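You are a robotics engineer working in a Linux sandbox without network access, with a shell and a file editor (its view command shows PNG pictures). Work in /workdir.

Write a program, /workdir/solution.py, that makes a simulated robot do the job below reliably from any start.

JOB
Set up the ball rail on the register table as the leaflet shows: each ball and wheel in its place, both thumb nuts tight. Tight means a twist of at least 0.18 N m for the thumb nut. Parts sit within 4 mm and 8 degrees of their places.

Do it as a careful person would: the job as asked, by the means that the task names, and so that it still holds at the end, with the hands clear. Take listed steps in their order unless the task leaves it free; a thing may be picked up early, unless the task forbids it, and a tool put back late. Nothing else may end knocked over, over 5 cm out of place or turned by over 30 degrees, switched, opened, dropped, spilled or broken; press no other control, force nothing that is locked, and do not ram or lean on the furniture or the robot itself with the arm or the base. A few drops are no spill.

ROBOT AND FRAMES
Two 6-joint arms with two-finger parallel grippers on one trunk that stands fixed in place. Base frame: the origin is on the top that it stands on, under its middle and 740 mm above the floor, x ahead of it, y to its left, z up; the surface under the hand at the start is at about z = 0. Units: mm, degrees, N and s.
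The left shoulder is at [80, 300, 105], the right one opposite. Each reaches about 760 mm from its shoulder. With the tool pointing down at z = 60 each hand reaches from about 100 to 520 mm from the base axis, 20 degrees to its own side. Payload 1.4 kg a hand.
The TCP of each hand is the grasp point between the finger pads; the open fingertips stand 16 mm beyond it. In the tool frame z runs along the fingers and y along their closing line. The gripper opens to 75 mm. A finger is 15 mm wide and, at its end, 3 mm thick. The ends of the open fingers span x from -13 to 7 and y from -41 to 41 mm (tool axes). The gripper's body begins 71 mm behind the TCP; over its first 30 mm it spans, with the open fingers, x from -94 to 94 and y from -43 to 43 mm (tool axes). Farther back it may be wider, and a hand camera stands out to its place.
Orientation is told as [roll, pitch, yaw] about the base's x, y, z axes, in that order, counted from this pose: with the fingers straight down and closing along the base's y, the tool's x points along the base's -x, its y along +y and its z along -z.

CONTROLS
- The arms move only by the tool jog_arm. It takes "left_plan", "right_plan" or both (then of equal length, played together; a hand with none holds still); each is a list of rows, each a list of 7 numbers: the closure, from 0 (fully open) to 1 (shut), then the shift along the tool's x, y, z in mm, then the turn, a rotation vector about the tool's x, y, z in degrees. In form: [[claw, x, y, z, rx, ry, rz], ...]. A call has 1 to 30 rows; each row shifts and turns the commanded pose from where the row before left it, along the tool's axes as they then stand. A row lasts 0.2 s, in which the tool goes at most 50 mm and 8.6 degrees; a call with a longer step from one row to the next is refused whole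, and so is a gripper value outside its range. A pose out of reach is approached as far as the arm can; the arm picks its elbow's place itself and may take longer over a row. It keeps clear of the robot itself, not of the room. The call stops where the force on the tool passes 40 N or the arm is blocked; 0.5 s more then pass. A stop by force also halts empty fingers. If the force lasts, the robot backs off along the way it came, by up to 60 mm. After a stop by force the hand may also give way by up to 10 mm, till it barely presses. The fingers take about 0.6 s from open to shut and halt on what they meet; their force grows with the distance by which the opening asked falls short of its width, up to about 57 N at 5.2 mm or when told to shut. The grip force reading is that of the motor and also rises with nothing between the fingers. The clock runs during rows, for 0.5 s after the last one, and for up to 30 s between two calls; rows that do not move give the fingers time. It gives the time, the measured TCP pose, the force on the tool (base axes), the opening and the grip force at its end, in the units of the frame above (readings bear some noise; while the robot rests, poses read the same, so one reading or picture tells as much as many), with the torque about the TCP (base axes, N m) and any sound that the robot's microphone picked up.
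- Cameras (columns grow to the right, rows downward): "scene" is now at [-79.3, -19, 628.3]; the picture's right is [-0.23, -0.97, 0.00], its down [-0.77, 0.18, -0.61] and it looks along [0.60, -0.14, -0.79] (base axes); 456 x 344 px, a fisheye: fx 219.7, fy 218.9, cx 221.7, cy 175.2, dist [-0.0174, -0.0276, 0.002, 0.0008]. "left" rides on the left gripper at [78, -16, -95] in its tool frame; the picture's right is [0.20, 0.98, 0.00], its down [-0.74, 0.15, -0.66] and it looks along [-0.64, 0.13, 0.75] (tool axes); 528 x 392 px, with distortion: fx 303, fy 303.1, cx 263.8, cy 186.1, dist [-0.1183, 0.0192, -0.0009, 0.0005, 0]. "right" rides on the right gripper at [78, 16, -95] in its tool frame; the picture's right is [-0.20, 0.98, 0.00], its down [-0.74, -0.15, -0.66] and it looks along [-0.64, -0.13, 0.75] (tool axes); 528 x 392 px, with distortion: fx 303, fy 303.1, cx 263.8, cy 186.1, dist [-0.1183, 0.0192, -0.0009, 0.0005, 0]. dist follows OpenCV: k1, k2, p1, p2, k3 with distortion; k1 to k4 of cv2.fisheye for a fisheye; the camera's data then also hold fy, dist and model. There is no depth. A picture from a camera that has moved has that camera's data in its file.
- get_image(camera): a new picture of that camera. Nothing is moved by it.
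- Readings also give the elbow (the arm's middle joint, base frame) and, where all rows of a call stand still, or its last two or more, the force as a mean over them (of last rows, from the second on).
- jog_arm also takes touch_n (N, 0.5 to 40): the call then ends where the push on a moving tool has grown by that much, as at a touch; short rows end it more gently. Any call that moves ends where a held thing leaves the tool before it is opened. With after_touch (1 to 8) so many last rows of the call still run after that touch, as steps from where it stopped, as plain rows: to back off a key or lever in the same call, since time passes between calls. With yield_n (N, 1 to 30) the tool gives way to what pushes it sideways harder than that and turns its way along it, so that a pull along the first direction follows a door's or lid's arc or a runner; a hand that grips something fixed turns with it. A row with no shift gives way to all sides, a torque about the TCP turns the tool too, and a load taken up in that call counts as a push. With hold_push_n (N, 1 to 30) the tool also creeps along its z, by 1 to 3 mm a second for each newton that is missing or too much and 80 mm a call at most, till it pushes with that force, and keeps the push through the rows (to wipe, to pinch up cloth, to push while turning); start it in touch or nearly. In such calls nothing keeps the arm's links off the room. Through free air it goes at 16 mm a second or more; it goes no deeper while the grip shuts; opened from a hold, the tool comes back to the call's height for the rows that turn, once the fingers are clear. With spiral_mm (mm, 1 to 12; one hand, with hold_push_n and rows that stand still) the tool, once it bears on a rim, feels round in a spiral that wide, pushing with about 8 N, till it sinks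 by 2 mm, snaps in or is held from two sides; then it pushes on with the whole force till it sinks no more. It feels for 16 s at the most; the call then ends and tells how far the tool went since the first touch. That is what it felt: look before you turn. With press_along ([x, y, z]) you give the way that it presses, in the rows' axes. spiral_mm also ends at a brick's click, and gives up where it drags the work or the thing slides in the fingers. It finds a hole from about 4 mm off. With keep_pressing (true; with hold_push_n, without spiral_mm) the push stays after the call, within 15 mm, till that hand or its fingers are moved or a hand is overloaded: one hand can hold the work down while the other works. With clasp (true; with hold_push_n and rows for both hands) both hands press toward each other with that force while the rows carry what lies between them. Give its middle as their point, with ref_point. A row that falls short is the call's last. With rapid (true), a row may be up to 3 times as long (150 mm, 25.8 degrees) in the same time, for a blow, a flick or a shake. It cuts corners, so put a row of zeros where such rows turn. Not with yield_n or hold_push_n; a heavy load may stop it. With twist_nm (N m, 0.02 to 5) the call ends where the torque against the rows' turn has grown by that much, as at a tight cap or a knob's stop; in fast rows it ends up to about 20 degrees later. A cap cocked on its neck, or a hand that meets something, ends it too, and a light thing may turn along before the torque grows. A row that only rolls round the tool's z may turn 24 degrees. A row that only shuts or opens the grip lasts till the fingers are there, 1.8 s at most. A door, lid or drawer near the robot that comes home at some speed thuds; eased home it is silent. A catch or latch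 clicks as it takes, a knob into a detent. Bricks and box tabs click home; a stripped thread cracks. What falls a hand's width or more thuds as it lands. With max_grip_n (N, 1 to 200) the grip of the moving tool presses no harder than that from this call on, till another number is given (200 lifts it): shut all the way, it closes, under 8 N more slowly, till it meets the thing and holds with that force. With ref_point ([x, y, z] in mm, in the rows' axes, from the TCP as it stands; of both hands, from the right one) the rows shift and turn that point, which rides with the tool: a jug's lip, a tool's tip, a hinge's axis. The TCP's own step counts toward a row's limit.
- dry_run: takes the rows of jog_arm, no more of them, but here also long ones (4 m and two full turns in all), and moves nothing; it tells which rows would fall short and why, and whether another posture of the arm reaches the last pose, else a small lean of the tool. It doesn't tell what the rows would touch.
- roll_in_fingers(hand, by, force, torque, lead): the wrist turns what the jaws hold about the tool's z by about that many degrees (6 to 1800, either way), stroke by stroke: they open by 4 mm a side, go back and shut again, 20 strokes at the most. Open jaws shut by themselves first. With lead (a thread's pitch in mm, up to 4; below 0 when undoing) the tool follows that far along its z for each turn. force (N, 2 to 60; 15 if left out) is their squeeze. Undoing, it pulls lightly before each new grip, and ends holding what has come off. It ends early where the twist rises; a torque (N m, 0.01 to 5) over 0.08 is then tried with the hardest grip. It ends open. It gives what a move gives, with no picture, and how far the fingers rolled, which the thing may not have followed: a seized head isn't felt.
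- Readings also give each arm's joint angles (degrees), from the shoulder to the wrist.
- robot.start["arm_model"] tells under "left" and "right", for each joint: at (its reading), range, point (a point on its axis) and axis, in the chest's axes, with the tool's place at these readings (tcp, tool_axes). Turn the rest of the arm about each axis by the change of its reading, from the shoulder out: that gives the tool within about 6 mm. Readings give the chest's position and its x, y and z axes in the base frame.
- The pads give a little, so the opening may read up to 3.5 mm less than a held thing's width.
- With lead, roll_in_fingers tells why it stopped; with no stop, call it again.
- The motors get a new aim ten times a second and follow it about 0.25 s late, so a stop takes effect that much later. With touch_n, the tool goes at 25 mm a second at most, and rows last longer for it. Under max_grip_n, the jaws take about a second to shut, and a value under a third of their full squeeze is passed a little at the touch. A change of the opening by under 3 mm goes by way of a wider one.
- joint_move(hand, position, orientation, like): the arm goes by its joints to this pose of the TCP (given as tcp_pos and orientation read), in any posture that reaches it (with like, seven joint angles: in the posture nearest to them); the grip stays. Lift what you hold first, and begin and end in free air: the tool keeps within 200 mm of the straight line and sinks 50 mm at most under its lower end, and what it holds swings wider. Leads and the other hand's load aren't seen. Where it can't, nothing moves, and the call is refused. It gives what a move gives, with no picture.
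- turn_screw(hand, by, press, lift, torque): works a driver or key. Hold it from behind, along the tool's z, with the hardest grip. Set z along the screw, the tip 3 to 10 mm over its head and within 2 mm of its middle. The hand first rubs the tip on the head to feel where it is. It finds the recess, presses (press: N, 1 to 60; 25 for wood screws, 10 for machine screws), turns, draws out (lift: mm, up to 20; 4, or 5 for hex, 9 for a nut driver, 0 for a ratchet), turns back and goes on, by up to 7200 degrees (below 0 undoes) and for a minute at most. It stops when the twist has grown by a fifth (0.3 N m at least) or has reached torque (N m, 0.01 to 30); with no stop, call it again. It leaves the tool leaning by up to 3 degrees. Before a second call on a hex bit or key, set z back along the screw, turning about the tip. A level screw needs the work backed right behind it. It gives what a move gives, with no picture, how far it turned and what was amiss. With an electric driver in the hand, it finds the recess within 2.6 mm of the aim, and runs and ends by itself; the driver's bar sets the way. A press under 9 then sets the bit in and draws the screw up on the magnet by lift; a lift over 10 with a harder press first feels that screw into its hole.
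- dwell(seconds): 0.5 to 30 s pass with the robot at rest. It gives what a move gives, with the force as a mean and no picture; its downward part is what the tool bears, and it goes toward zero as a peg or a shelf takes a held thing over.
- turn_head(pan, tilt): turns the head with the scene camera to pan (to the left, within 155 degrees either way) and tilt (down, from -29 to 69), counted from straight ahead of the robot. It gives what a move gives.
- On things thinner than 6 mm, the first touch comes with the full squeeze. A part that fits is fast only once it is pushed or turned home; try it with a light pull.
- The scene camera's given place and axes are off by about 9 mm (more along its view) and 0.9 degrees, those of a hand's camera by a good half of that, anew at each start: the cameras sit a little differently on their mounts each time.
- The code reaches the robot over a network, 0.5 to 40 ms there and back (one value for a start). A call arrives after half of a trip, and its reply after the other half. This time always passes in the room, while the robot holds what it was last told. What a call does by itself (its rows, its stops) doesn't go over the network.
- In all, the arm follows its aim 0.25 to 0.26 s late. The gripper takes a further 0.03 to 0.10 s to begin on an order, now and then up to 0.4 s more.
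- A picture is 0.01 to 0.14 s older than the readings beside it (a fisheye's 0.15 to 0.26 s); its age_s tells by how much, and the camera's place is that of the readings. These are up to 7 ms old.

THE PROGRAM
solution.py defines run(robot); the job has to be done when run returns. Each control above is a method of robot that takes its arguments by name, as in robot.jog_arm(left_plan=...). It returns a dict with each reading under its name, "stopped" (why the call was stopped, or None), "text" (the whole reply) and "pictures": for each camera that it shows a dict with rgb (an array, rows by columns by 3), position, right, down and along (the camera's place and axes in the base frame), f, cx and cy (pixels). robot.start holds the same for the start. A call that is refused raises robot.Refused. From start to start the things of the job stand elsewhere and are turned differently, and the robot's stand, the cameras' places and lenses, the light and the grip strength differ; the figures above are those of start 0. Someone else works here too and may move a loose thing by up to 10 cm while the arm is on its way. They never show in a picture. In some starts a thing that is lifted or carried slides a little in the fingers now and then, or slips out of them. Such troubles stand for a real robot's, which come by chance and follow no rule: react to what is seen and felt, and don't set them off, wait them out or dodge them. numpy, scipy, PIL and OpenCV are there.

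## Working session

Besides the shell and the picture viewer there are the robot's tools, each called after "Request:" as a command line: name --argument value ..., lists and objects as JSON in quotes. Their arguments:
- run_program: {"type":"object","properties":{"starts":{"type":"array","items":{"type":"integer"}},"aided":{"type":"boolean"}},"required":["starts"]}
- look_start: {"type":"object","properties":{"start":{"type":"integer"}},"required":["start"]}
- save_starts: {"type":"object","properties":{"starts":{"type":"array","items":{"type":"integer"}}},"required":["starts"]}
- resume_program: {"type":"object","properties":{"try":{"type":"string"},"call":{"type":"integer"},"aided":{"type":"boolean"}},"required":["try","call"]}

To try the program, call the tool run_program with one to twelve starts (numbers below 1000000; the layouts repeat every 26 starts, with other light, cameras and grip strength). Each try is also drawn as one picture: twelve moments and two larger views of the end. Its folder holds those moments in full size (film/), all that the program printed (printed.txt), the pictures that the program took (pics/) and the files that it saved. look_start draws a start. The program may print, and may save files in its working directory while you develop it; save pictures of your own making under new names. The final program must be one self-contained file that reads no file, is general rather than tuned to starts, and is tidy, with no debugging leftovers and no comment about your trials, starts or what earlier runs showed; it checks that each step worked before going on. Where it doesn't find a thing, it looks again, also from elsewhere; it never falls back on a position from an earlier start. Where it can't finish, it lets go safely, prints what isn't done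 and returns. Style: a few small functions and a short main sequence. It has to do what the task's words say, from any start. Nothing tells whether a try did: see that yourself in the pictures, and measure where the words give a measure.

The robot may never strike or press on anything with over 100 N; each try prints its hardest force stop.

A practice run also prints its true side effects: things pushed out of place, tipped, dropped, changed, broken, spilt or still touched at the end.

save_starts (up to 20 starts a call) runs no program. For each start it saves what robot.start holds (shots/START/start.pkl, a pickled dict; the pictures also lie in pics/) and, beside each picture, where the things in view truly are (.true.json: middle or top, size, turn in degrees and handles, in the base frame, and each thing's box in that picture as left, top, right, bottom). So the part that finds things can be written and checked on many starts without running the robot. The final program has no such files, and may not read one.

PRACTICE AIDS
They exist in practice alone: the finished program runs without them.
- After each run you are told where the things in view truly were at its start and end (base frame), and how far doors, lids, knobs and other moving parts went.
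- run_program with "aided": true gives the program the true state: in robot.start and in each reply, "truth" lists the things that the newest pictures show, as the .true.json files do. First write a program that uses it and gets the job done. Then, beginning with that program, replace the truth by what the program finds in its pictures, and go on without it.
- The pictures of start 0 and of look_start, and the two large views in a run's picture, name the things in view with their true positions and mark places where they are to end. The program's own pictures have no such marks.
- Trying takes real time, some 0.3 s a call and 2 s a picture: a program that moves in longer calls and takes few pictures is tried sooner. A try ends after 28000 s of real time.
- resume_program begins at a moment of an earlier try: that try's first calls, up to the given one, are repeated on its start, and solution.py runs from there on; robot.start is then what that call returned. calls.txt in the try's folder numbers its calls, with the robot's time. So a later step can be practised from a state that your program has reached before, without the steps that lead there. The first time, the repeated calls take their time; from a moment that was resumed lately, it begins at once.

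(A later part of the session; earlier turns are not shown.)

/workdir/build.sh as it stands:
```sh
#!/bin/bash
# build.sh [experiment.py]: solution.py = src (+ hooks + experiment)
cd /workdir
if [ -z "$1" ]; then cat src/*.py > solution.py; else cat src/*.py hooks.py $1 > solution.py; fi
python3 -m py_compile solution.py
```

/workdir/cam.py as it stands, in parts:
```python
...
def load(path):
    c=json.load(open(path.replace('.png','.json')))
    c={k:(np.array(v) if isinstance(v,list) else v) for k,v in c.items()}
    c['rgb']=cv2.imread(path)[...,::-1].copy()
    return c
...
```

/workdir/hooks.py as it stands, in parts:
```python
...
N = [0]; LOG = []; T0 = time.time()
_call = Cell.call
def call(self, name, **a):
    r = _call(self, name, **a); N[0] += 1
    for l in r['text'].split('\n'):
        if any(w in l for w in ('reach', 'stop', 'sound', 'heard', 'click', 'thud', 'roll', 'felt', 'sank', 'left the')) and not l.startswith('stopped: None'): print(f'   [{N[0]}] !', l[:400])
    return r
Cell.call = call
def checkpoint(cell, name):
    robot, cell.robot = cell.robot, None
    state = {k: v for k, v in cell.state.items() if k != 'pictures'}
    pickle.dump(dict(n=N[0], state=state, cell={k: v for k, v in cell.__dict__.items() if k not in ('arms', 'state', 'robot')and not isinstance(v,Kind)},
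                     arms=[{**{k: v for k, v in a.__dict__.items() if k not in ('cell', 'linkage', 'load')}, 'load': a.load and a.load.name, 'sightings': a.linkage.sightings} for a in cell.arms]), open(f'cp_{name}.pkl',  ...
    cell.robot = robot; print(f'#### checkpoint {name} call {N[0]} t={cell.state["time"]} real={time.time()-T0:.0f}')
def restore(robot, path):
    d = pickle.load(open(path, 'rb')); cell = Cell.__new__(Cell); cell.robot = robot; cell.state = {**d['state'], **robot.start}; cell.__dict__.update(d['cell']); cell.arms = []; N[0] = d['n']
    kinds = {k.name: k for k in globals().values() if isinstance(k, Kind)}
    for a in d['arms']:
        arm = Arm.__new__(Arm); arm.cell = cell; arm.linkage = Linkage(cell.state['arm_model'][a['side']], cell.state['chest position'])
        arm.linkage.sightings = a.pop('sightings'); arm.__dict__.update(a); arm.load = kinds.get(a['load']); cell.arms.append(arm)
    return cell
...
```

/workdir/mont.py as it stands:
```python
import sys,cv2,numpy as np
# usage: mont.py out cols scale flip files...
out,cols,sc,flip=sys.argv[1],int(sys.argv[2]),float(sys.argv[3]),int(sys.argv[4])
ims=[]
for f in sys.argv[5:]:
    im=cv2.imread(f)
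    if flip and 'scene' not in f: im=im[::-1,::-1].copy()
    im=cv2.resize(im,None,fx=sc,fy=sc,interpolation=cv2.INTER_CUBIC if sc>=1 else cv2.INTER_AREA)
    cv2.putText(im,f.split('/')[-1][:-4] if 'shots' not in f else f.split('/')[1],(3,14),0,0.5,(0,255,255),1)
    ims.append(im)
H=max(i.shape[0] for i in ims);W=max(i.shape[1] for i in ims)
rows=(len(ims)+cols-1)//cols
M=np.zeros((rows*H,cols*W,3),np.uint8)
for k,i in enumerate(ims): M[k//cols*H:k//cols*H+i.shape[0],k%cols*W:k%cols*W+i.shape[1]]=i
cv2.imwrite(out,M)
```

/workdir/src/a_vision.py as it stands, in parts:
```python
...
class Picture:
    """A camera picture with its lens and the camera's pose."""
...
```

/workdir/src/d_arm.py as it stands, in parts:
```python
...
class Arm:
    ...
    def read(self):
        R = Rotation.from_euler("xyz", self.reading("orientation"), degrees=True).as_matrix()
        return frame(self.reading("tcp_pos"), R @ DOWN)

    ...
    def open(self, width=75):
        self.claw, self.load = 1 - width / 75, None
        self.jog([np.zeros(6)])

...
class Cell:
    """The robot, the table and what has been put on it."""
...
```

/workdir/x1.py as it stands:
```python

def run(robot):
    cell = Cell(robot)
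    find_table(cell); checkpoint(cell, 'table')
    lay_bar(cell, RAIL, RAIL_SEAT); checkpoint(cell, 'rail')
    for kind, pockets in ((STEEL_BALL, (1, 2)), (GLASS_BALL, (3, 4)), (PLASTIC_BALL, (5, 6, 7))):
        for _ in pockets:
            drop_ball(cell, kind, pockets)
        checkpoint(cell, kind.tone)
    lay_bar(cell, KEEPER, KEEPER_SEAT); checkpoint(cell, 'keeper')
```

```bash
cd /workdir && cat src/d_arm.py src/e_steps.py
```

```text
# ---------------------------------------------------------------- arms

class Trouble(Exception):
    """A step that did not work."""


def pointing(yaw, lean=0.0):
    """The tool's axes with its camera looking along yaw and its fingers leaning that way."""
    return turn(yaw * Z) @ turn(-lean * Y) @ DOWN


def raised(T, dz):
    return frame(dz * Z) @ T


def heading(v):
    return np.degrees(np.arctan2(v[1], v[0]))


def apart(A, B):
    """The level distance between two frames."""
    return np.linalg.norm(A[:2, 3] - B[:2, 3])


class Arm:
    """One arm with its hand and camera. Poses are true ones, as far as the table's sightings tell."""

    def __init__(self, cell, side):
        self.cell, self.side, self.sign = cell, side, 1 if side == "left" else -1
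        self.linkage = Linkage(cell.state["arm_model"][side], cell.state["chest position"])
        self.mount = inv(self.read) @ Picture(cell.state["pictures"][side]).pose
        self.home = frame((290, self.sign * 370, 115), pointing(0))
        self.claw, self.load, self.in_hand = 0.0, None, None

    def reading(self, name):
        return np.array(self.cell.state[f"{self.side}_{name}"])

    @property
    def angles(self):
        return self.reading("joint angles")[JOINTS]

    @property
    def read(self):
        R = Rotation.from_euler("xyz", self.reading("orientation"), degrees=True).as_matrix()
        return frame(self.reading("tcp_pos"), R @ DOWN)

    @property
    def pose(self):
        return shifted(self.read, self.linkage.error(self.angles)[0])

    def polar(self, T):
        """The level distance and the bearing of T from the arm's foot."""
        way = (T[:3, 3] - self.linkage.base)[:2]
        return np.linalg.norm(way), heading(way)

    def as_read(self, goal):
        """What the readings are when the tool is truly at goal."""
        read = shifted(goal, -self.linkage.error(self.angles)[0])
        return shifted(goal, -self.linkage.error(self.linkage.solve(read)[0])[0])

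    def reaches(self, *goals):
        return all(self.linkage.solve(self.as_read(goal))[1] > 2 for goal in goals)

    def clears_body(self, *goals):
        """Whether the hand keeps clear of the arm's foot at these poses, with some room to spare."""
        radius, bearing = self.polar(goals[-1])
        if radius > 200:
            return True
        inward = frame(turn(bearing * Z) @ (-8 * X))
        way = [self.read] + [self.as_read(T) for T in (self.outside(goals[0]), *[inward @ goal for goal in goals])]
        rows = [[self.claw, *map(float, step_of(inv(a) @ b))] for a, b in zip(way, way[1:])]
        return not any("fall short" in key for key in self.cell.robot.dry_run(**{self.side + "_plan": rows}))

    def outside(self, T):
        """T, moved away from the arm's foot if it is close to it."""
        radius, bearing = self.polar(T)
        return frame(turn(bearing * Z) @ (max(0, 190 - radius) * X)) @ T

    def leaning(self, T):
        """T, with the fingers leaning outward as far as it takes to reach it."""
        axis = turn(self.polar(T)[1] * Z) @ -Y
        for lean in range(0, 41, 4):
            if self.reaches(goal := shifted(T, np.r_[0, 0, 0, lean * axis])):
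                return goal
        raise Trouble(f"the {self.side} arm cannot reach {np.round(T[:3, 3])}")

    def aloft(self, T):
        """T, raised till the hand and its load pass over all that stands on the bench."""
        points = np.vstack([hand_parts(30)[0]] + ([apply(self.in_hand, self.load.box)] if self.load else []))
        return raised(T, max(0, self.cell.top + 10 - apply(T, points)[:, 2].min()))

    def jog(self, steps, **options):
        """Run these steps of the tool, each in its axes as they then stand."""
        rows = [[self.claw, *map(float, step)] for step in steps]
        for first in range(0, len(rows), 30):
            stopped = self.cell.call("jog_arm", **{self.side + "_plan": rows[first:first + 30]}, **options)["stopped"]
            if stopped:
                raise Trouble(f"the {self.side} arm was stopped: {stopped}")

    def go(self, *goals, pace=None):
        """Move through the goals, starting and ending gently at each."""
        here, steps, pace = self.read, [], pace or (28 if self.load else 40)
        for goal in map(self.as_read, goals):
            start, way = here, offset(here, goal)
            n = int(max(np.linalg.norm(way[:3]) / pace, np.linalg.norm(way[3:]) / min(8, pace / 4)) + 0.95) + 1
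            shares = np.ones(n)
            shares[[0, -1]] = 0.5
            for share in np.cumsum(shares) / shares.sum():
                there = shifted(start, share * way)
                steps.append(step_of(inv(here) @ there))
                here = there
        self.jog(steps)

    def miss(self, goal):
        way = offset(self.pose, goal)
        return max(np.linalg.norm(way[:3]), 2 * np.linalg.norm(way[3:]))

    def settle(self, goal, within=1.5, tries=3):
        """Creep up on a goal close by."""
        for _ in range(tries):
            if self.miss(goal) > within:
                self.go(goal)

    def travel(self, goal, *then):
        """Go to goal over the top of all that stands on the bench."""
        start, end = self.aloft(self.pose), self.aloft(goal)
        way = [self.pose]
        for T in (start, self.outside(start), self.outside(end), end):
            if np.linalg.norm(T[:3, 3] - way[-1][:3, 3]) > 4 and np.linalg.norm(T[:3, 3] - goal[:3, 3]) > 4:
                way.append(self.leaning(T))
        self.go(*way[1:], goal, *then)

    def park(self):
        if self.miss(self.home) > 15:
            self.travel(self.home)

    def open(self, width=75):
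        self.claw, self.load = 1 - width / 75, None
        self.jog([np.zeros(6)])

    def shut(self, force):
        self.claw = 1.0
        self.jog([np.zeros(6)], max_grip_n=force)
        return float(self.reading("width"))

    def picture(self, data, width):
        """A picture of the hand's camera in the tool's frame, less what the hand hides."""
        pic = Picture(data)
        pic.pose = self.mount
        for part in hand_parts(width):
            pic.hide(part)
        return pic

    def look(self):
        """A picture whose pose is checked against the table if that shows. It also updates the load's place."""
        pic = self.picture(self.cell.call("get_image", camera=self.side)["pictures"][self.side], self.reading("width"))
        if self.load:
            found = measure(pic, self.load, self.in_hand, 20, (4, 1, 3, 2, 4, 1))
            if found.share < 0.4:
                raise Trouble(f"the {self.load.name} is not where it was in the fingers")
            self.in_hand = found.pose
            pic.hide(apply(self.in_hand, self.load.box))
        pic.pose = self.pose @ self.mount
        if len(seen_edges(pic, self.cell.anchor, np.eye(4))[0]) > 90:
            self.linkage.sight(pic, self.angles, self.read, self.mount, self.cell.anchor, 0)
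        return pic

    def calibrate(self, views):
        """Learn the camera's mount from the fingers and the arm's errors from the table, seen from these poses."""
        shots = []
        for view in views:
            self.travel(self.leaning(view))
            shots.append((self.cell.call("get_image", camera=self.side)["pictures"][self.side], self.angles, self.read))
        pic = Picture({**shots[0][0], "rgb": np.mean([shot[0]["rgb"] for shot in shots], 0)})
        pic.pose = self.mount
        fingers = fit(pic, finger_outline(75), np.eye(4), [5, 5, 5, 0.4, 0.4, 0.4], 24)
        if fingers.share < 0.6:
            raise Trouble(f"the {self.side} camera does not show its fingers clearly")
        self.mount = inv(fingers.pose) @ self.mount
        for pixels in (64, 16):
            for data, angles, read in shots:
                self.linkage.sightings = [sighting for sighting in self.linkage.sightings if sighting[0] is not angles]
                self.linkage.sight(self.picture(data, 75), angles, read, self.mount, self.cell.anchor, pixels)
        if len(self.linkage.sightings) < len(views) - 1:
            raise Trouble(f"the {self.side} camera does not find the register table")


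class Cell:
    """The robot, the table and what has been put on it."""

    def __init__(self, robot):
        self.robot, self.state = robot, dict(robot.start)
        self.arms = [Arm(self, "left"), Arm(self, "right")]
        self.table = self.anchor = self.view = None
        self.top, self.filled = STUD_TOP, []

    def call(self, name, **arguments):
        reply = getattr(self.robot, name)(**arguments)
        self.state.update(reply)
        return reply

    def overview(self):
        """A new picture of the head's camera, less what the robot hides."""
        self.view = Picture(self.call("get_image", camera="scene")["pictures"]["scene"])
        self.view.hide(corners((-50, -50, 0), (50, 50, 300)))
        for arm in self.arms:
            tool, joints, _ = arm.linkage.chain(arm.angles)
            self.view.hide(arm.linkage.base + corners((-40, -105, 0), (40, 105, 5)))
            for a, b in zip([arm.linkage.base, *joints[1:]], joints[1:]):
                self.view.hide(np.vstack([end + corners([-25] * 3, [25] * 3) for end in (a, b)]), 1)
            self.view.hide(apply(tool, corners((-40, -70, -140), (30, 70, 16))), 1)
        return self.view

    def seat(self, y, z, yaw=90):
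        """A frame on the line of the studs."""
        return self.table @ frame((0, y, z), turn(yaw * Z))

    def nearest_arm(self, T):
        return min(self.arms, key=lambda arm: arm.polar(T)[0])

    def make_way(self, arm):
        for other in self.arms:
            if other is not arm:
                other.park()


# ---------------------------------------------------------------- finding and picking up

def candidates(cell, pic, kind):
    """Where a thing of this kind may lie in the picture, other than in its place."""
    yaws = np.arange(-90, 90, 3) if kind in BARS else [heading(cell.table[:, 1])]
    for score, T in spots(pic, kind, yaws, cell.table):
        x, y, _ = apply(inv(cell.table), T[:3, 3])
        if abs(x + 5) < 55 and abs(y) < 210:
            score, T = score - 0.3, raised(T, TABLE_TOP)
        if cell.nearest_arm(T).polar(T)[0] < 570 and not any(apart(T, seat) < 16 for seat in cell.filled):
            yield score, T


def best(found, count):
    return [T for _, T in sorted(found, key=lambda spot: -spot[0])[:count]]


def examine(arm, kind, guess):
    """Look at a place from short of it; gives the picture and the pose of such a thing there, if any."""
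    radius, bearing = arm.polar(guess)
    radius = np.clip(radius - 20, 170, 320)
    lean = -30 if arm.polar(guess)[0] < 170 else 0
    arm.cell.make_way(arm)
    arm.claw = 0.0
    arm.travel(frame(arm.linkage.base + turn(bearing * Z) @ (radius, 0, 100), pointing(bearing, lean)))
    pic = arm.look()
    for T in best([(score - apart(T, guess) / 300, T) for score, T in candidates(arm.cell, pic, kind)], 3):
        found = measure(pic, kind, T, 30 if kind in BARS else 12)
        if found.share > 0.55 and (kind in BARS or coloured(pic, kind, found.pose) > 0.4):
            return pic, found.pose
    return pic, None


def glimpses(cell):
    """Pictures of the bench, from ever other places."""
    yield cell.view
    for arm in cell.arms:
        arm.park()
    yield cell.overview()


def find(cell, kind):
    """The arm that has found a thing of this kind, its picture, and the thing's pose."""
    for view in glimpses(cell):
        for guess in best(candidates(cell, view, kind), 4):
            arm = cell.nearest_arm(guess)
            pic, T = examine(arm, kind, guess)
            cell.view.hide(apply(guess if T is None else T, kind.box), 1)
            if T is not None:
                return arm, pic, T
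    raise Trouble(f"no {kind.name} is to be seen")


def heights(cell, pic):
    """How high things may stand on each cell of the bench's grid."""
    free = np.ones(BENCH.shape[:2])
    for view in (cell.view, pic):
        layer, shown = from_above(view, view.shade("bench"), 0)
        free = np.where(shown, layer, free)
    taken = cv2.morphologyEx(np.uint8(free < 0.4), cv2.MORPH_OPEN, np.ones((3, 3)))
    height = taken * (14 + 1.7 * CELL * cv2.distanceTransform(taken, cv2.DIST_L2, 3))
    x, y, _ = np.moveaxis(apply(inv(cell.table), BENCH), -1, 0)
    height = np.where((abs(x + 5) < 60) & (abs(y) < 215), np.where(abs(x) < 20, 40, np.where(x > 35, 18, 12)), height)
    return cv2.dilate(np.float32(height), np.ones((3, 3)))


def crowding(height, tool, width):
    """How deep the hand at this pose would reach into things."""
    points = np.vstack([(part[:, None] + np.linspace(0, 1, 4)[:, None, None, None] * (part - part[:, None])).reshape(-1, 3)
                        for part in hand_parts(width)] + [[(94, 0, -95)]])
    points = apply(tool, points)
    i, j = np.clip(np.round((points - BENCH[0, 0])[:, :2] / CELL).astype(int), 0, np.array(height.shape) - 1).T
    return np.max(height[i, j] + 2 - points[:, 2], initial=0)


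def grip_pose(kind, T, R):
    return frame(apply(T, kind.hold[0] * Z), R) @ frame(-kind.hold[1] * Z)


def grips(arm, kind, T):
    """The tool's axes with which the thing can be gripped, each with how little it is liked."""
    radius, bearing = arm.polar(T)
    if kind in BARS or kind in WHEELS:
        flip = 180 if abs((heading(T[:, 0]) - bearing + 180) % 360 - 180) > 90 else 0
        return [(abs(lean), T[:3, :3] @ pointing(flip, lean)) for lean in (0, 5, 10, 15, 20, 30, -15, -30)]
    rolls = range(-90, 91, 15)
    if kind is NUT:
        return [(lean + (20 if lean else 0) + abs(roll) / 30, pointing(bearing + roll, lean)) for roll in rolls for lean in (0, 10, 20, 30)]
    liked = -30 if radius < 140 else 0
    return [(abs(lean - liked) / 2 + abs(roll) / 30, pointing(bearing, lean) @ turn(roll * Z))
            for roll in rolls for lean in (0, 10, 20, 30, -15, -30)]


def pick(arm, pic, kind, T, serves=lambda tool: True):
    """Pick up the thing at T, as seen in that picture, with a grip that serves for what follows."""
    gap = kind.width + 14
    pic.hide(apply(T, kind.box), 5)
    height = heights(arm.cell, pic)
    tools = [(dislike, grip_pose(kind, T, R)) for dislike, R in grips(arm, kind, T)]
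    for _, tool in sorted(tools, key=lambda grip: grip[0] + (0 if kind in BARS else 5 * crowding(height, grip[1], gap))):
        hover = tool @ frame(-35 * Z)
        if arm.reaches(tool, hover) and serves(tool) and arm.clears_body(hover, tool):
            break
    else:
        raise Trouble(f"the {arm.side} hand cannot grip the {kind.name}")
    arm.travel(hover)
    found = measure(arm.look(), kind, T, 10)
    if found.share < 0.5 or apart(found.pose, T) > 8:
        raise Trouble(f"the {kind.name} has been moved")
    R = found.pose[:3, :3] @ T[:3, :3].T @ tool[:3, :3] if kind in BARS or kind in WHEELS else tool[:3, :3]
    T, tool = found.pose, grip_pose(kind, found.pose, R)
    arm.claw = 1 - gap / 75
    arm.go(tool @ frame(-22 * Z), tool, pace=14)
    arm.settle(tool)
    if arm.miss(tool) > 4:
        raise Trouble(f"the fingers do not get down beside the {kind.name}")
    if abs(arm.shut(kind.squeeze) - kind.width + 0.5) > 3:
        raise Trouble(f"the fingers missed the {kind.name}")
    arm.load, arm.in_hand = kind, inv(arm.pose) @ T
    arm.in_hand[1, 3] = 0
    arm.go(raised(arm.pose, 22), pace=14)


def let_go(arm):
    """Open the fingers a little and draw them back."""
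    arm.open(arm.load.width + 10)
    arm.go(arm.leaning(arm.pose @ frame(-35 * Z)), pace=25)


def confirm(arm, kind, seat):
    """Look whether the thing sits in its place."""
    arm.open()
    pic = arm.look()
    found = measure(pic, kind, seat, 6)
    print("confirm", kind.name, step_of(inv(seat) @ found.pose), found.share, coloured(pic, kind, found.pose))


# ---------------------------------------------------------------- the steps

def find_table(cell):
    cell.call("turn_head", pan=0, tilt=62)
    found = spots(cell.overview(), TABLE, np.arange(60, 121, 2))
    cell.table = found[0][1] @ frame((0, -5, 0), turn(-90 * Z))
    cell.anchor = placed(cell.table, TABLE.outline)
    views = [((-45, 150, 115), 0), ((-35, 70, 90), 45), ((0, 0, 85), 90), ((-10, 160, 95), 80)]
    for arm in cell.arms:
        arm.calibrate([cell.table @ frame((x, arm.sign * y, z), pointing(-arm.sign * yaw)) for (x, y, z), yaw in views])
        arm.park()
    cell.overview()


def wiggle(arm, radius, sink, twist):
    """Lower the hand by sink while it circles ever wider, up to radius, and comes back to the middle."""
    n = int(6 * radius) + 6
    k = np.arange(n + 1)
    size = np.minimum(np.minimum(k / (n - 4), 1), (n - k) / 2)
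    way = np.stack([radius * size * np.cos(k), radius * size * np.sin(k), -sink * np.minimum(k / 4, 1),
                    0 * k, 0 * k, twist * size * np.sin(0.6 * k)], 1)
    poses = [shifted(arm.read, d) for d in way]
    arm.jog([step_of(inv(a) @ b) for a, b in zip(poses, poses[1:])])


def lower_on_studs(arm, seat):
    """Bring the bar's holes over the studs and feel its way down onto them."""
    holes = [STUD_SPAN * X, -STUD_SPAN * X]
    over = raised(seat, STUD_TOP + 4 - seat[2, 3])
    for radius in (2.5, 3.5, 5, 5):
        arm.go(over @ inv(arm.in_hand), pace=12)
        arm.look()
        arm.settle(over @ inv(arm.in_hand), 1.0, 4)
        print("over", step_of(inv(over) @ arm.pose @ arm.in_hand))
        arm.go(raised(over, -14) @ inv(arm.in_hand), pace=4)
        print("down", apply(arm.pose @ arm.in_hand, holes)[:, 2])
        if apply(arm.pose @ arm.in_hand, holes)[:, 2].max() > STUD_TOP - 4:
            wiggle(arm, radius, 0, 1)
            print("wiggled", apply(arm.pose @ arm.in_hand, holes)[:, 2])
        if apply(arm.pose @ arm.in_hand, holes)[:, 2].max() <= STUD_TOP - 4:
            arm.go(raised(arm.pose, seat[2, 3] - 3 - (arm.pose @ arm.in_hand)[2, 3]), pace=5)
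            print("seated", step_of(inv(seat) @ arm.pose @ arm.in_hand), arm.reading("ft_force"))
            return
        arm.go(raised(arm.pose, 14), pace=8)
    raise Trouble(f"the {arm.load.name} does not go onto the studs")


def lay_bar(cell, kind, height):
    arm, pic, T = find(cell, kind)
    if abs((heading(T[:, 0]) - arm.polar(T)[1] + 180) % 360 - 180) > 90:
        T = T @ frame(R=turn(180 * Z))
    seat = cell.seat(0, height, -arm.sign * 90)
    lift = cell.top + 10
    pick(arm, pic, kind, T, lambda tool: arm.reaches(*[raised(P, lift + 2 - P[2, 3]) @ inv(T) @ tool for P in (T, seat)]))
    arm.go(arm.aloft(arm.pose))
    arm.look()
    way = [frame((285, arm.sign * 385, lift), turn(heading(P[:, 0]) * Z)) for P in (T, seat)]
    arm.go(*[P @ inv(arm.in_hand) for P in (*way, raised(seat, lift - height))])
    lower_on_studs(arm, seat)
    let_go(arm)
    confirm(arm, kind, seat)
    parts = [placed(cell.table, table_outline(False)), placed(cell.seat(0, RAIL_SEAT), rail_outline(kind is KEEPER))]
    cell.anchor = np.concatenate(parts + ([placed(seat, KEEPER.outline)] if kind is KEEPER else []))


def bringing(arm, seat, yaw):
    """The most upright pose of the tool, looking along yaw, that brings a round load to the seat and above it."""
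    for lean in range(0, 36, 5):
        R = arm.cell.table[:3, :3] @ pointing(yaw, lean)
        tool = frame(seat[:3, 3] - R @ arm.in_hand[:3, 3], R)
        if arm.reaches(tool, raised(tool, 28)):
            return tool
    raise Trouble(f"the {arm.side} hand cannot bring the {arm.load.name} to its place")


def drop_ball(cell, kind, pockets):
    arm, pic, T = find(cell, kind)
    seats = [cell.seat((4 - pocket) * POCKET_PITCH, TABLE_TOP + 11) for pocket in pockets]
    seat = min((seat for seat in seats if all(apart(seat, other) > 5 for other in cell.filled)), key=lambda seat: arm.polar(seat)[0])
    pick(arm, pic, kind, T)
    tool = bringing(arm, raised(seat, 10), -arm.sign * 90)
    arm.travel(raised(tool, 18))
    arm.settle(raised(tool, 18), 2)
    arm.go(tool, pace=8)
    print("ball at", offset(arm.pose, tool))
    let_go(arm)
    confirm(arm, kind, seat)
    cell.filled.append(seat)


def set_wheel(cell, kind, side):
    arm, pic, T = find(cell, kind)
    seat = cell.seat(side * FORK_SPAN, TABLE_TOP + 22)
    pick(arm, pic, kind, T)
    tool = bringing(arm, seat, -arm.sign * 90)
    arm.travel(raised(tool, 28))
    arm.settle(raised(tool, 14), 1.2)
    arm.go(raised(tool, -1), pace=5)
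    print("wheel at", offset(arm.pose, tool))
    let_go(arm)
    confirm(arm, kind, seat)
    cell.filled.append(seat)
```

```bash
cd /workdir && python3 - <<'E'
s=open('hooks.py').read()
s=s.replace("""_call = Cell.call
def call(self, name, **a):
    r = _call(self, name, **a); N[0] += 1
    for l in r['text'].split('\\n'):
        if any(w in l for w in ('reach', 'stop', 'sound', 'heard', 'click', 'thud', 'roll', 'felt', 'sank', 'left the')) and not l.startswith('stopped: None'): print(f'   [{N[0]}] !', l[:400])
    return r
Cell.call = call
""","""class Counted:
    def __init__(self, robot): self.robot, self.start, self.Refused = robot, robot.start, robot.Refused
    def __getattr__(self, name):
        def call(**a):
            N[0] += 1
            r = getattr(self.robot, name)(**a)
            for l in r['text'].split('\\n'):
                if name != 'dry_run' and any(w in l for w in ('reach', 'stop', 'sound', 'heard', 'click', 'thud', 'roll', 'felt', 'sank', 'left the')) and not l.startswith('stopped: None'): print(f'   [{N[0]}] !', l[:400])
            return r
        return call
_init = Cell.__init__
def init(self, robot): _init(self, Counted(robot))
Cell.__init__ = init
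""")
s=s.replace("""cell={k: v for k, v in cell.__dict__.items() if k not in ('arms', 'state', 'robot')and not isinstance(v,Kind)},""","""view=cell.view.__dict__, cell={k: v for k, v in cell.__dict__.items() if k not in ('arms', 'state', 'robot', 'view')and not isinstance(v,Kind)},""")
s=s.replace("cell.robot = robot; cell.state = {**d['state']","cell.robot = Counted(robot); cell.view = Picture.__new__(Picture); cell.view.__dict__.update(d['view']); cell.state = {**d['state']")
open('hooks.py','w').write(s)
E
./build.sh x1.py; ls runs; cat runs/010_start0/calls.txt | tail -5
```

```text
002_start1
003_start0
004_start0
005_start1
006_start0
007_start0
008_start0
009_start0
010_start0
17 20.2 s get_image
18 21.8 s jog_arm
19 21.8 s get_image
20 26.1 s jog_arm
21 26.1 s get_image
```

Request:
run_program --starts '[0]'

```text
start 0: the program crashed; ended at 65 s after 46 calls; force stops 0; side effects: none; picture: runs/011_start0/film.png
truly, at the start (base frame, mm): ball rail middle [288.0, -379.0, 13.0], turned 4.0 degrees; keeper bar middle [285.0, 240.0, 15.0], turned 0.0 degrees; steel ball middle [147.0, 125.0, 16.0], turned -90.0 degrees; glass ball middle [147.0, 167.0, 16.0], turned -90.0 degrees; rubber wheel middle [353.0, -241.0, 22.0], turned -90.0 degrees; brush wheel middle [353.0, -161.0, 22.0], turned -90.0 degrees; thumb nut middle [349.0, 155.0, 13.0], turned -157.0 degrees; thumb nut middle [358.0, 62.0, 13.0], turned 164.0 degrees; orange ink can middle [595.0, 285.0, 46.0], turned -80.0 degrees; colour strip middle [220.0, 375.0, 14.0], turned 0.0 degrees; post nut middle [345.0, 485.0, 12.0], turned -180.0 degrees; green ink can middle [585.0, 420.0, 46.0], turned -87.0 degrees; leaflet middle [515.0, -30.0, 133.0], turned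 -96.0 degrees; colour strip middle [220.0, 525.0, 14.0], turned 0.0 degrees; front cover middle [220.0, 600.0, 14.0], turned 0.0 degrees
truly, at the end (base frame, mm): ball rail middle [255.0, -39.0, 28.0], turned 90.0 degrees; keeper bar middle [285.0, 240.0, 15.0], turned 0.0 degrees; steel ball middle [147.0, 125.0, 16.0], turned -90.0 degrees; glass ball middle [147.0, 167.0, 16.0], turned -90.0 degrees; plastic ball middle [147.0, 83.0, 16.0], turned -90.0 degrees; rubber wheel middle [353.0, -241.0, 22.0], turned -90.0 degrees; brush wheel middle [353.0, -161.0, 22.0], turned -90.0 degrees; thumb nut middle [349.0, 155.0, 13.0], turned -157.0 degrees; thumb nut middle [358.0, 62.0, 13.0], turned 164.0 degrees; colour strip middle [220.0, 375.0, 14.0], turned 0.0 degrees; colour strip middle [220.0, 450.0, 14.0], turned 0.0 degrees; post nut middle [345.0, 485.0, 12.0], turned -180.0 degrees; front cover middle [220.0, 600.0, 14.0], turned 0.0 degrees; green ink can middle [585.0, 420.0, 46.0], turned -87.0 degrees; orange ink can middle [595.0, 285.0, 46.0], turned -80.0 degrees; leaflet middle [515.0, -30.0, 133.0], turned -96.0 degrees
25.26  -1.58   0.24   0.03  -0.12   0.99]
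   [25] fit pick_blue n=1224 share 0.74 step [ 0.48 -0.02  0.16  0.    0.1   0.09]
   [30] fit look_blue n=1224 share 0.60 step [ 0.66  0.07  0.46 -0.27  0.    0.16]
   [33] fit look_blue n=1224 share 0.65 step [ 0.05 -0.2   0.05  0.04 -0.06 -0.  ]
over [-0.75 -0.12 -0.39 -0.07 -0.03 -0.16]
down [39.75 41.6 ]
seated [ 0.45 -1.47  1.9   0.04  0.18 -0.15] [0.8 2.4 1.7]
   [41] fit sight n=892 share 0.40 step [ 0.67 -0.38  0.12  0.02 -0.09 -0.16]
   [41] fit confirm_blue n=1224 share 0.76 step [ 0.72 -1.01  1.28 -0.28 -0.23 -0.1 ]
confirm ball rail [ 0.72 -1.01  1.28 -0.28 -0.23 -0.1 ] 0.7572441813575717 0.22913632
#### checkpoint rail call 41 t=53.0 real=88
   [44] fit sight n=1772 share 0.70 step [-1.04 -0.63  0.77 -0.21 -0.03  0.34]
   [44] fit examine_steel n=28 share 0.50 step [ 2.29  0.35 -0.08  0.    0.   -0.  ]
   [44] fit examine_steel n=28 share 0.19 step [-2.52  4.23  0.06 -0.   -0.   -0.  ]
   [44] fit examine_steel n=28 share 0.00 step [0. 0. 0. 0. 0. 0.]
   [46] ! stops so far: 1
   [46] ! stopped in row 10 (right hand): the arm was blocked (forearm on something outside); the commanded pose is now the measured one
Traceback (most recent call last):
  File "solution.py", line 1092, in run
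    drop_ball(cell, kind, pockets)
    ~~~~~~~~~^^^^^^^^^^^^^^^^^^^^^
  File "solution.py", line 1013, in drop_ball
    arm, pic, T = find(cell, kind)
                  ~~~~^^^^^^^^^^^^
  File "solution.py", line 846, in find
    pic, T = examine(arm, kind, guess)
             ~~~~~~~^^^^^^^^^^^^^^^^^^
  File "solution.py", line 824, in examine
    arm.travel(frame(arm.linkage.base + turn(bearing * Z) @ (radius, 0, 100), pointing(bearing, lean)))
    ~~~~~~~~~~^^^^^^^^^^^^^^^^^^^^^^^^^^^^^^^^^^^^^^^^^^^^^^^^^^^^^^^^^^^^^^^^^^^^^^^^^^^^^^^^^^^^^^^^^
  File "solution.py", line 704, in travel
    self.go(*way[1:], goal, *then)
    ~~~~~~~^^^^^^^^^^^^^^^^^^^^^^^
  File "solution.py", line 685, in go
    self.jog(steps)
    ~~~~~~~~^^^^^^^
  File "solution.py", line 671, in jog
    raise Trouble(f"the {self.side} arm was stopped: {stopped}")
<run_path>.Trouble: the right arm was stopped: stopped in row 10 (right hand): the arm was blocked (forearm on something outside); the commanded pose is now the measured one
```

```bash
cd /workdir && cat runs/011_start0/printed.txt | head -60; ls runs/011_start0; tail -8 runs/011_start0/calls.txt
```

```text
   [10] fit calibrate n=170 share 0.94 step [ 1.92  2.93 -3.28  0.47  0.31 -0.1 ]
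   [10] fit sight n=892 share 0.96 step [14.99  0.21  0.07  0.71  0.28 -1.73]
   [10] fit sight n=892 share 0.94 step [-0.18 -0.83  2.36  0.03 -0.1  -0.27]
   [10] fit sight n=892 share 0.95 step [ 0.62  0.46  1.13  0.18 -0.04 -0.06]
   [10] fit sight n=892 share 0.94 step [ 0.22  0.73  0.22  0.13 -0.15  0.26]
   [10] fit sight n=892 share 0.96 step [ 0.36  0.53 -0.27 -0.07  0.07  0.08]
   [10] fit sight n=892 share 0.94 step [-0.31 -1.06 -0.25 -0.07  0.04 -0.24]
   [10] fit sight n=892 share 0.95 step [ 0.24  0.18  0.93  0.07  0.06 -0.16]
   [10] fit sight n=892 share 0.94 step [ 0.2   0.73  0.19  0.12 -0.15  0.26]
   [19] fit calibrate n=170 share 0.95 step [-6.81 -3.11 -6.97 -0.47 -0.22  0.5 ]
   [19] fit sight n=892 share 0.94 step [13.34 -8.48 -0.59 -0.95  2.28 -2.64]
   [19] fit sight n=892 share 0.90 step [-2.23  0.5   2.33  0.04 -0.11  0.23]
   [19] fit sight n=892 share 0.93 step [-0.53 -0.01  1.7  -0.22  0.02  0.15]
   [19] fit sight n=892 share 0.90 step [ 0.5  -1.1  -0.19 -0.06  0.06 -0.19]
   [19] fit sight n=892 share 0.94 step [ 0.24 -0.11  0.03  0.08  0.02 -0.15]
   [19] fit sight n=892 share 0.90 step [-0.15  0.77 -0.2   0.02 -0.05  0.11]
   [19] fit sight n=892 share 0.93 step [-0.72  0.16  1.51 -0.08  0.02  0.21]
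   [19] fit sight n=892 share 0.90 step [ 0.54 -1.12 -0.29 -0.07  0.06 -0.18]
#### checkpoint table call 21 t=26.6 real=43
   [23] fit examine_blue n=1224 share 0.79 step [-25.26  -1.58   0.24   0.03  -0.12   0.99]
   [25] fit pick_blue n=1224 share 0.74 step [ 0.48 -0.02  0.16  0.    0.1   0.09]
   [30] fit look_blue n=1224 share 0.60 step [ 0.66  0.07  0.46 -0.27  0.    0.16]
   [33] fit look_blue n=1224 share 0.65 step [ 0.05 -0.2   0.05  0.04 -0.06 -0.  ]
over [-0.75 -0.12 -0.39 -0.07 -0.03 -0.16]
down [39.75 41.6 ]
seated [ 0.45 -1.47  1.9   0.04  0.18 -0.15] [0.8 2.4 1.7]
   [41] fit sight n=892 share 0.40 step [ 0.67 -0.38  0.12  0.02 -0.09 -0.16]
   [41] fit confirm_blue n=1224 share 0.76 step [ 0.72 -1.01  1.28 -0.28 -0.23 -0.1 ]
confirm ball rail [ 0.72 -1.01  1.28 -0.28 -0.23 -0.1 ] 0.7572441813575717 0.22913632
#### checkpoint rail call 41 t=53.0 real=88
   [44] fit sight n=1772 share 0.70 step [-1.04 -0.63  0.77 -0.21 -0.03  0.34]
   [44] fit examine_steel n=28 share 0.50 step [ 2.29  0.35 -0.08  0.    0.   -0.  ]
   [44] fit examine_steel n=28 share 0.19 step [-2.52  4.23  0.06 -0.   -0.   -0.  ]
   [44] fit examine_steel n=28 share 0.00 step [0. 0. 0. 0. 0. 0.]
   [46] ! stops so far: 1
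   [46] ! stopped in row 10 (right hand): the arm was blocked (forearm on something outside); the commanded pose is now the measured one
Traceback (most recent call last):
  File "solution.py", line 1092, in run
    drop_ball(cell, kind, pockets)
    ~~~~~~~~~^^^^^^^^^^^^^^^^^^^^^
  File "solution.py", line 1013, in drop_ball
    arm, pic, T = find(cell, kind)
                  ~~~~^^^^^^^^^^^^
  File "solution.py", line 846, in find
    pic, T = examine(arm, kind, guess)
             ~~~~~~~^^^^^^^^^^^^^^^^^^
  File "solution.py", line 824, in examine
    arm.travel(frame(arm.linkage.base + turn(bearing * Z) @ (radius, 0, 100), pointing(bearing, lean)))
    ~~~~~~~~~~^^^^^^^^^^^^^^^^^^^^^^^^^^^^^^^^^^^^^^^^^^^^^^^^^^^^^^^^^^^^^^^^^^^^^^^^^^^^^^^^^^^^^^^^^
  File "solution.py", line 704, in travel
    self.go(*way[1:], goal, *then)
    ~~~~~~~^^^^^^^^^^^^^^^^^^^^^^^
  File "solution.py", line 685, in go
    self.jog(steps)
    ~~~~~~~~^^^^^^^
  File "solution.py", line 671, in jog
calls.txt
cp_rail.pkl
cp_table.pkl
f010_001_calibrate.jpg
f010_002_sight.jpg
f010_003_sight.jpg
f010_004_sight.jpg
f010_005_sight.jpg
f010_006_sight.jpg
f010_007_sight.jpg
f010_008_sight.jpg
f010_009_sight.jpg
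f019_010_calibrate.jpg
f019_011_sight.jpg
f019_012_sight.jpg
f019_013_sight.jpg
f019_014_sight.jpg
f019_015_sight.jpg
f019_016_sight.jpg
f019_017_sight.jpg
f019_018_sight.jpg
f023_019_examine_blue.jpg
f025_020_pick_blue.jpg
f030_021_look_blue.jpg
f033_022_look_blue.jpg
f041_023_sight.jpg
f041_024_confirm_blue.jpg
f044_025_sight.jpg
f044_026_examine_steel.jpg
f044_027_examine_steel.jpg
f044_028_examine_steel.jpg
film
film.png
pics
printed.txt
solution.py
39 52.0 s jog_arm
40 53.0 s jog_arm
41 53.0 s get_image
42 56.8 s jog_arm
43 59.5 s jog_arm
44 59.5 s get_image
45 62.5 s jog_arm
46 65.0 s jog_arm
```

View /workdir/runs/011_start0/film.png

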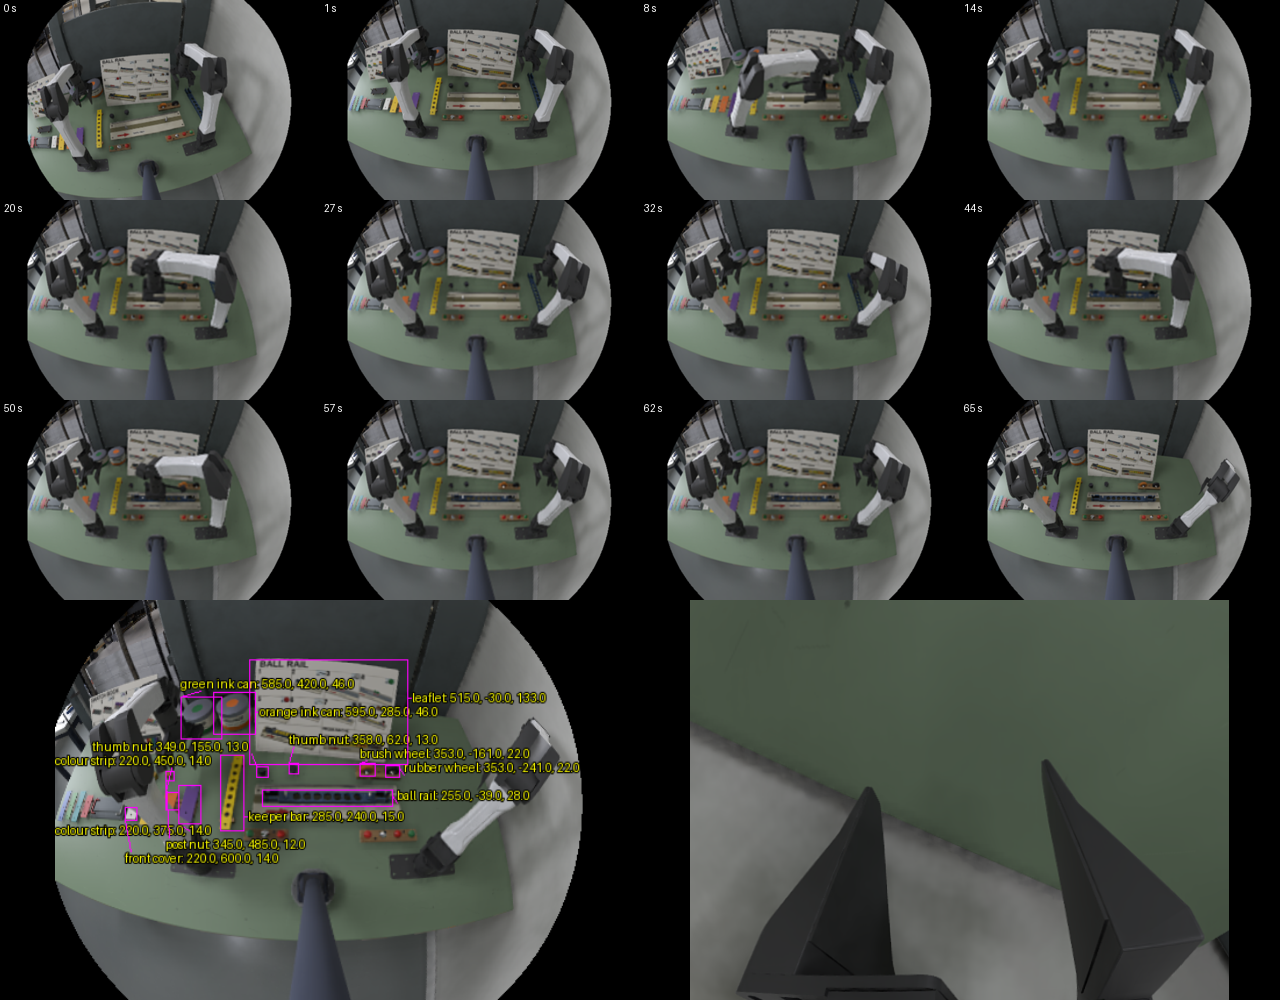

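```bash
cd /workdir && python3 mont.py v/a.png 2 1 0 runs/011_start0/f044_026_examine_steel.jpg runs/011_start0/f041_024_confirm_blue.jpg runs/011_start0/f041_023_sight.jpg runs/011_start0/f044_025_sight.jpg; ls shots/0 shots/0/pics start0/pics; python3 -c "
import json,glob
for f in glob.glob('shots/0/pics/*scene*.true.json'):
    d=json.load(open(f))
    print(json.dumps(d)[:3000])
"
```

```text
shots/0:
pics
start.pkl

shots/0/pics:
000_left.json
000_left.png
000_left.true.json
000_right.json
000_right.png
000_right.true.json
000_scene.json
000_scene.png
000_scene.true.json

start0/pics:
000_left.json
000_left.png
000_right.json
000_right.png
000_scene.json
000_scene.png
{"time_s": 0.0, "things": [{"name": "ball rail", "centre": [288.0, -379.0, 13.0], "size": [358.0, 34.0, 26.0], "yaw": 4.0, "tilt": 0, "foot_top_z": [0.0, 26.0], "box": [270, 151, 302, 207]}, {"name": "keeper bar", "centre": [285.0, 240.0, 15.0], "size": [256.0, 30.0, 6.0], "yaw": 0.0, "tilt": 0, "foot_top_z": [12.0, 18.0], "box": [114, 188, 133, 256]}, {"name": "steel ball", "centre": [147.0, 125.0, 16.0], "size": [22.0, 22.0, 22.0], "yaw": -90.0, "tilt": 0, "foot_top_z": [5.0, 27.0], "box": [155, 250, 162, 257]}, {"name": "glass ball", "centre": [147.0, 167.0, 16.0], "size": [22.0, 22.0, 22.0], "yaw": -90.0, "tilt": 0, "foot_top_z": [5.0, 27.0], "box": [141, 251, 150, 258]}, {"name": "rubber wheel", "centre": [353.0, -241.0, 22.0], "size": [44.0, 36.0, 44.0], "yaw": -90.0, "tilt": 2, "foot_top_z": [-1.0, 45.0], "box": [248, 174, 261, 183]}, {"name": "brush wheel", "centre": [353.0, -161.0, 22.0], "size": [44.0, 36.0, 44.0], "yaw": -90.0, "tilt": 2, "foot_top_z": [-1.0, 45.0], "box": [227, 177, 239, 187]}, {"name": "thumb nut", "centre": [349.0, 155.0, 13.0], "size": [28.0, 27.0, 26.0], "yaw": -157.0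, "tilt": 0, "foot_top_z": [0.0, 26.0], "handles": [[349.0, 155.0, 20.0]], "box": [141, 195, 150, 205]}, {"name": "thumb nut", "centre": [358.0, 62.0, 13.0], "size": [28.0, 27.0, 26.0], "yaw": 164.0, "tilt": 0, "foot_top_z": [0.0, 26.0], "handles": [[358.0, 62.0, 20.0]], "box": [167, 189, 175, 198]}, {"name": "orange ink can", "centre": [595.0, 285.0, 46.0], "size": [119.0, 119.0, 92.0], "yaw": -80.0, "tilt": 0, "foot_top_z": [0.0, 92.0], "box": [101, 134, 132, 169]}, {"name": "colour strip", "centre": [220.0, 375.0, 14.0], "size": [165.0, 50.0, 3.0], "yaw": 0.0, "tilt": 0, "foot_top_z": [12.0, 15.0], "box": [82, 217, 100, 250]}, {"name": "post nut", "centre": [345.0, 485.0, 12.0], "size": [24.0, 23.0, 23.0], "yaw": -180.0, "tilt": 0, "foot_top_z": [0.0, 23.0], "handles": [[345.0, 485.0, 17.0]]}, {"name": "green ink can", "centre": [585.0, 420.0, 46.0], "size": [119.0, 119.0, 92.0], "yaw": -87.0, "tilt": 0, "foot_top_z": [0.0, 92.0], "box": [72, 145, 103, 176]}, {"name": "leaflet", "centre": [515.0, -30.0, 133.0], "size": [420.0, 193.0, 265.0], "yaw": -96.0, "tilt": 0, "foot_top_z": [0.0, 265.0], "box": [122, 92, 248, 183]}, {"name": "colour strip", "centre": [220.0, 525.0, 14.0], "size": [121.0, 50.0, 3.0], "yaw": 0.0, "tilt": 0, "foot_top_z": [12.0, 15.0], "box": [47, 228, 67, 262]}, {"name": "front cover", "centre": [220.0, 600.0, 14.0], "size": [88.0, 50.0, 3.0], "yaw": 0.0, "tilt": 0, "foot_top_z": [12.0, 15.0], "box": [36, 230, 56, 259]}]}
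```

View /workdir/v/a.png

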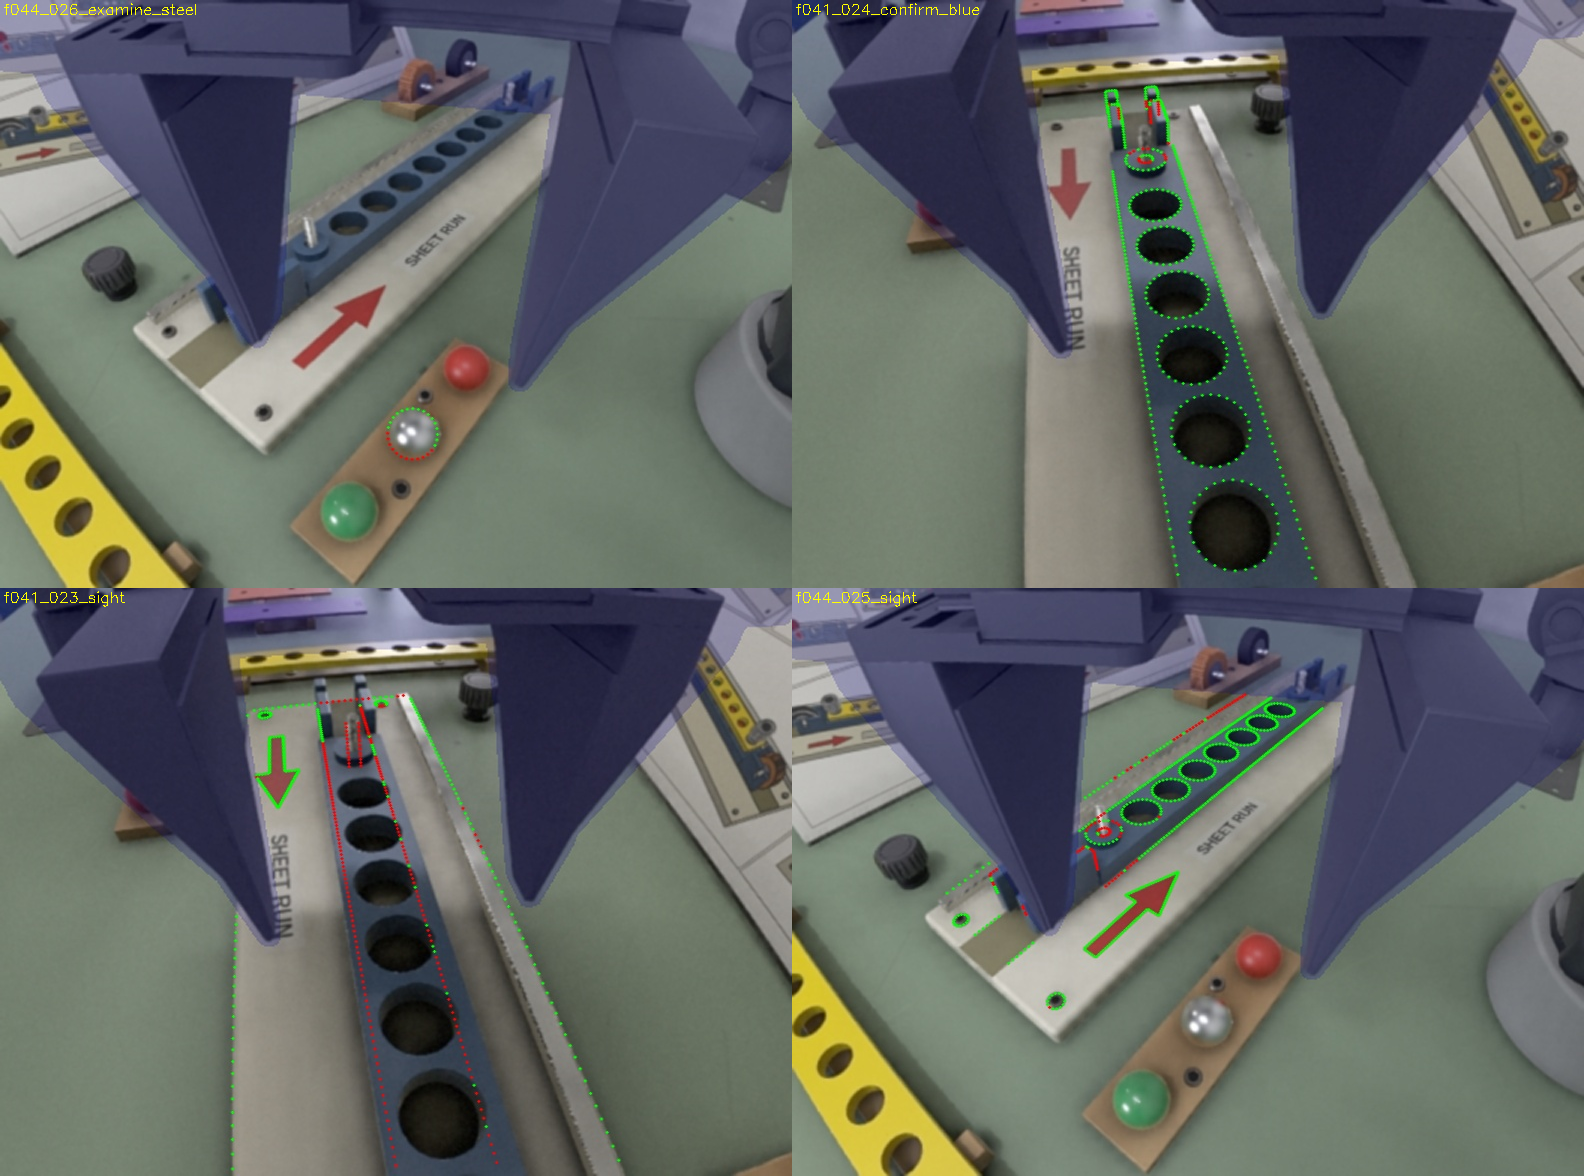

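```bash
cd /workdir && ls runs/011_start0/pics | tail; python3 - <<'E'
import cv2,glob,numpy as np
f=sorted(glob.glob('runs/011_start0/pics/*left.png'))[-1]; print(f)
im=cv2.imread(f)[::-1,::-1]
a=cv2.resize(im[215:385,190:350],None,fx=5,fy=5,interpolation=cv2.INTER_CUBIC)
b=cv2.imread('runs/011_start0/f044_026_examine_steel.jpg')
b=cv2.resize(b[int(215*1.5):int(385*1.5),int(190*1.5):int(350*1.5)],(a.shape[1],a.shape[0]),interpolation=cv2.INTER_CUBIC)
cv2.imwrite('v/a.png',np.hstack([(255*(a/255)**.75).astype(np.uint8),b]))
E
```

```text
030_right.json
030_right.png
035_right.json
035_right.png
039_right.json
039_right.png
048_right.json
048_right.png
052_left.json
052_left.png
runs/011_start0/pics/052_left.png
```

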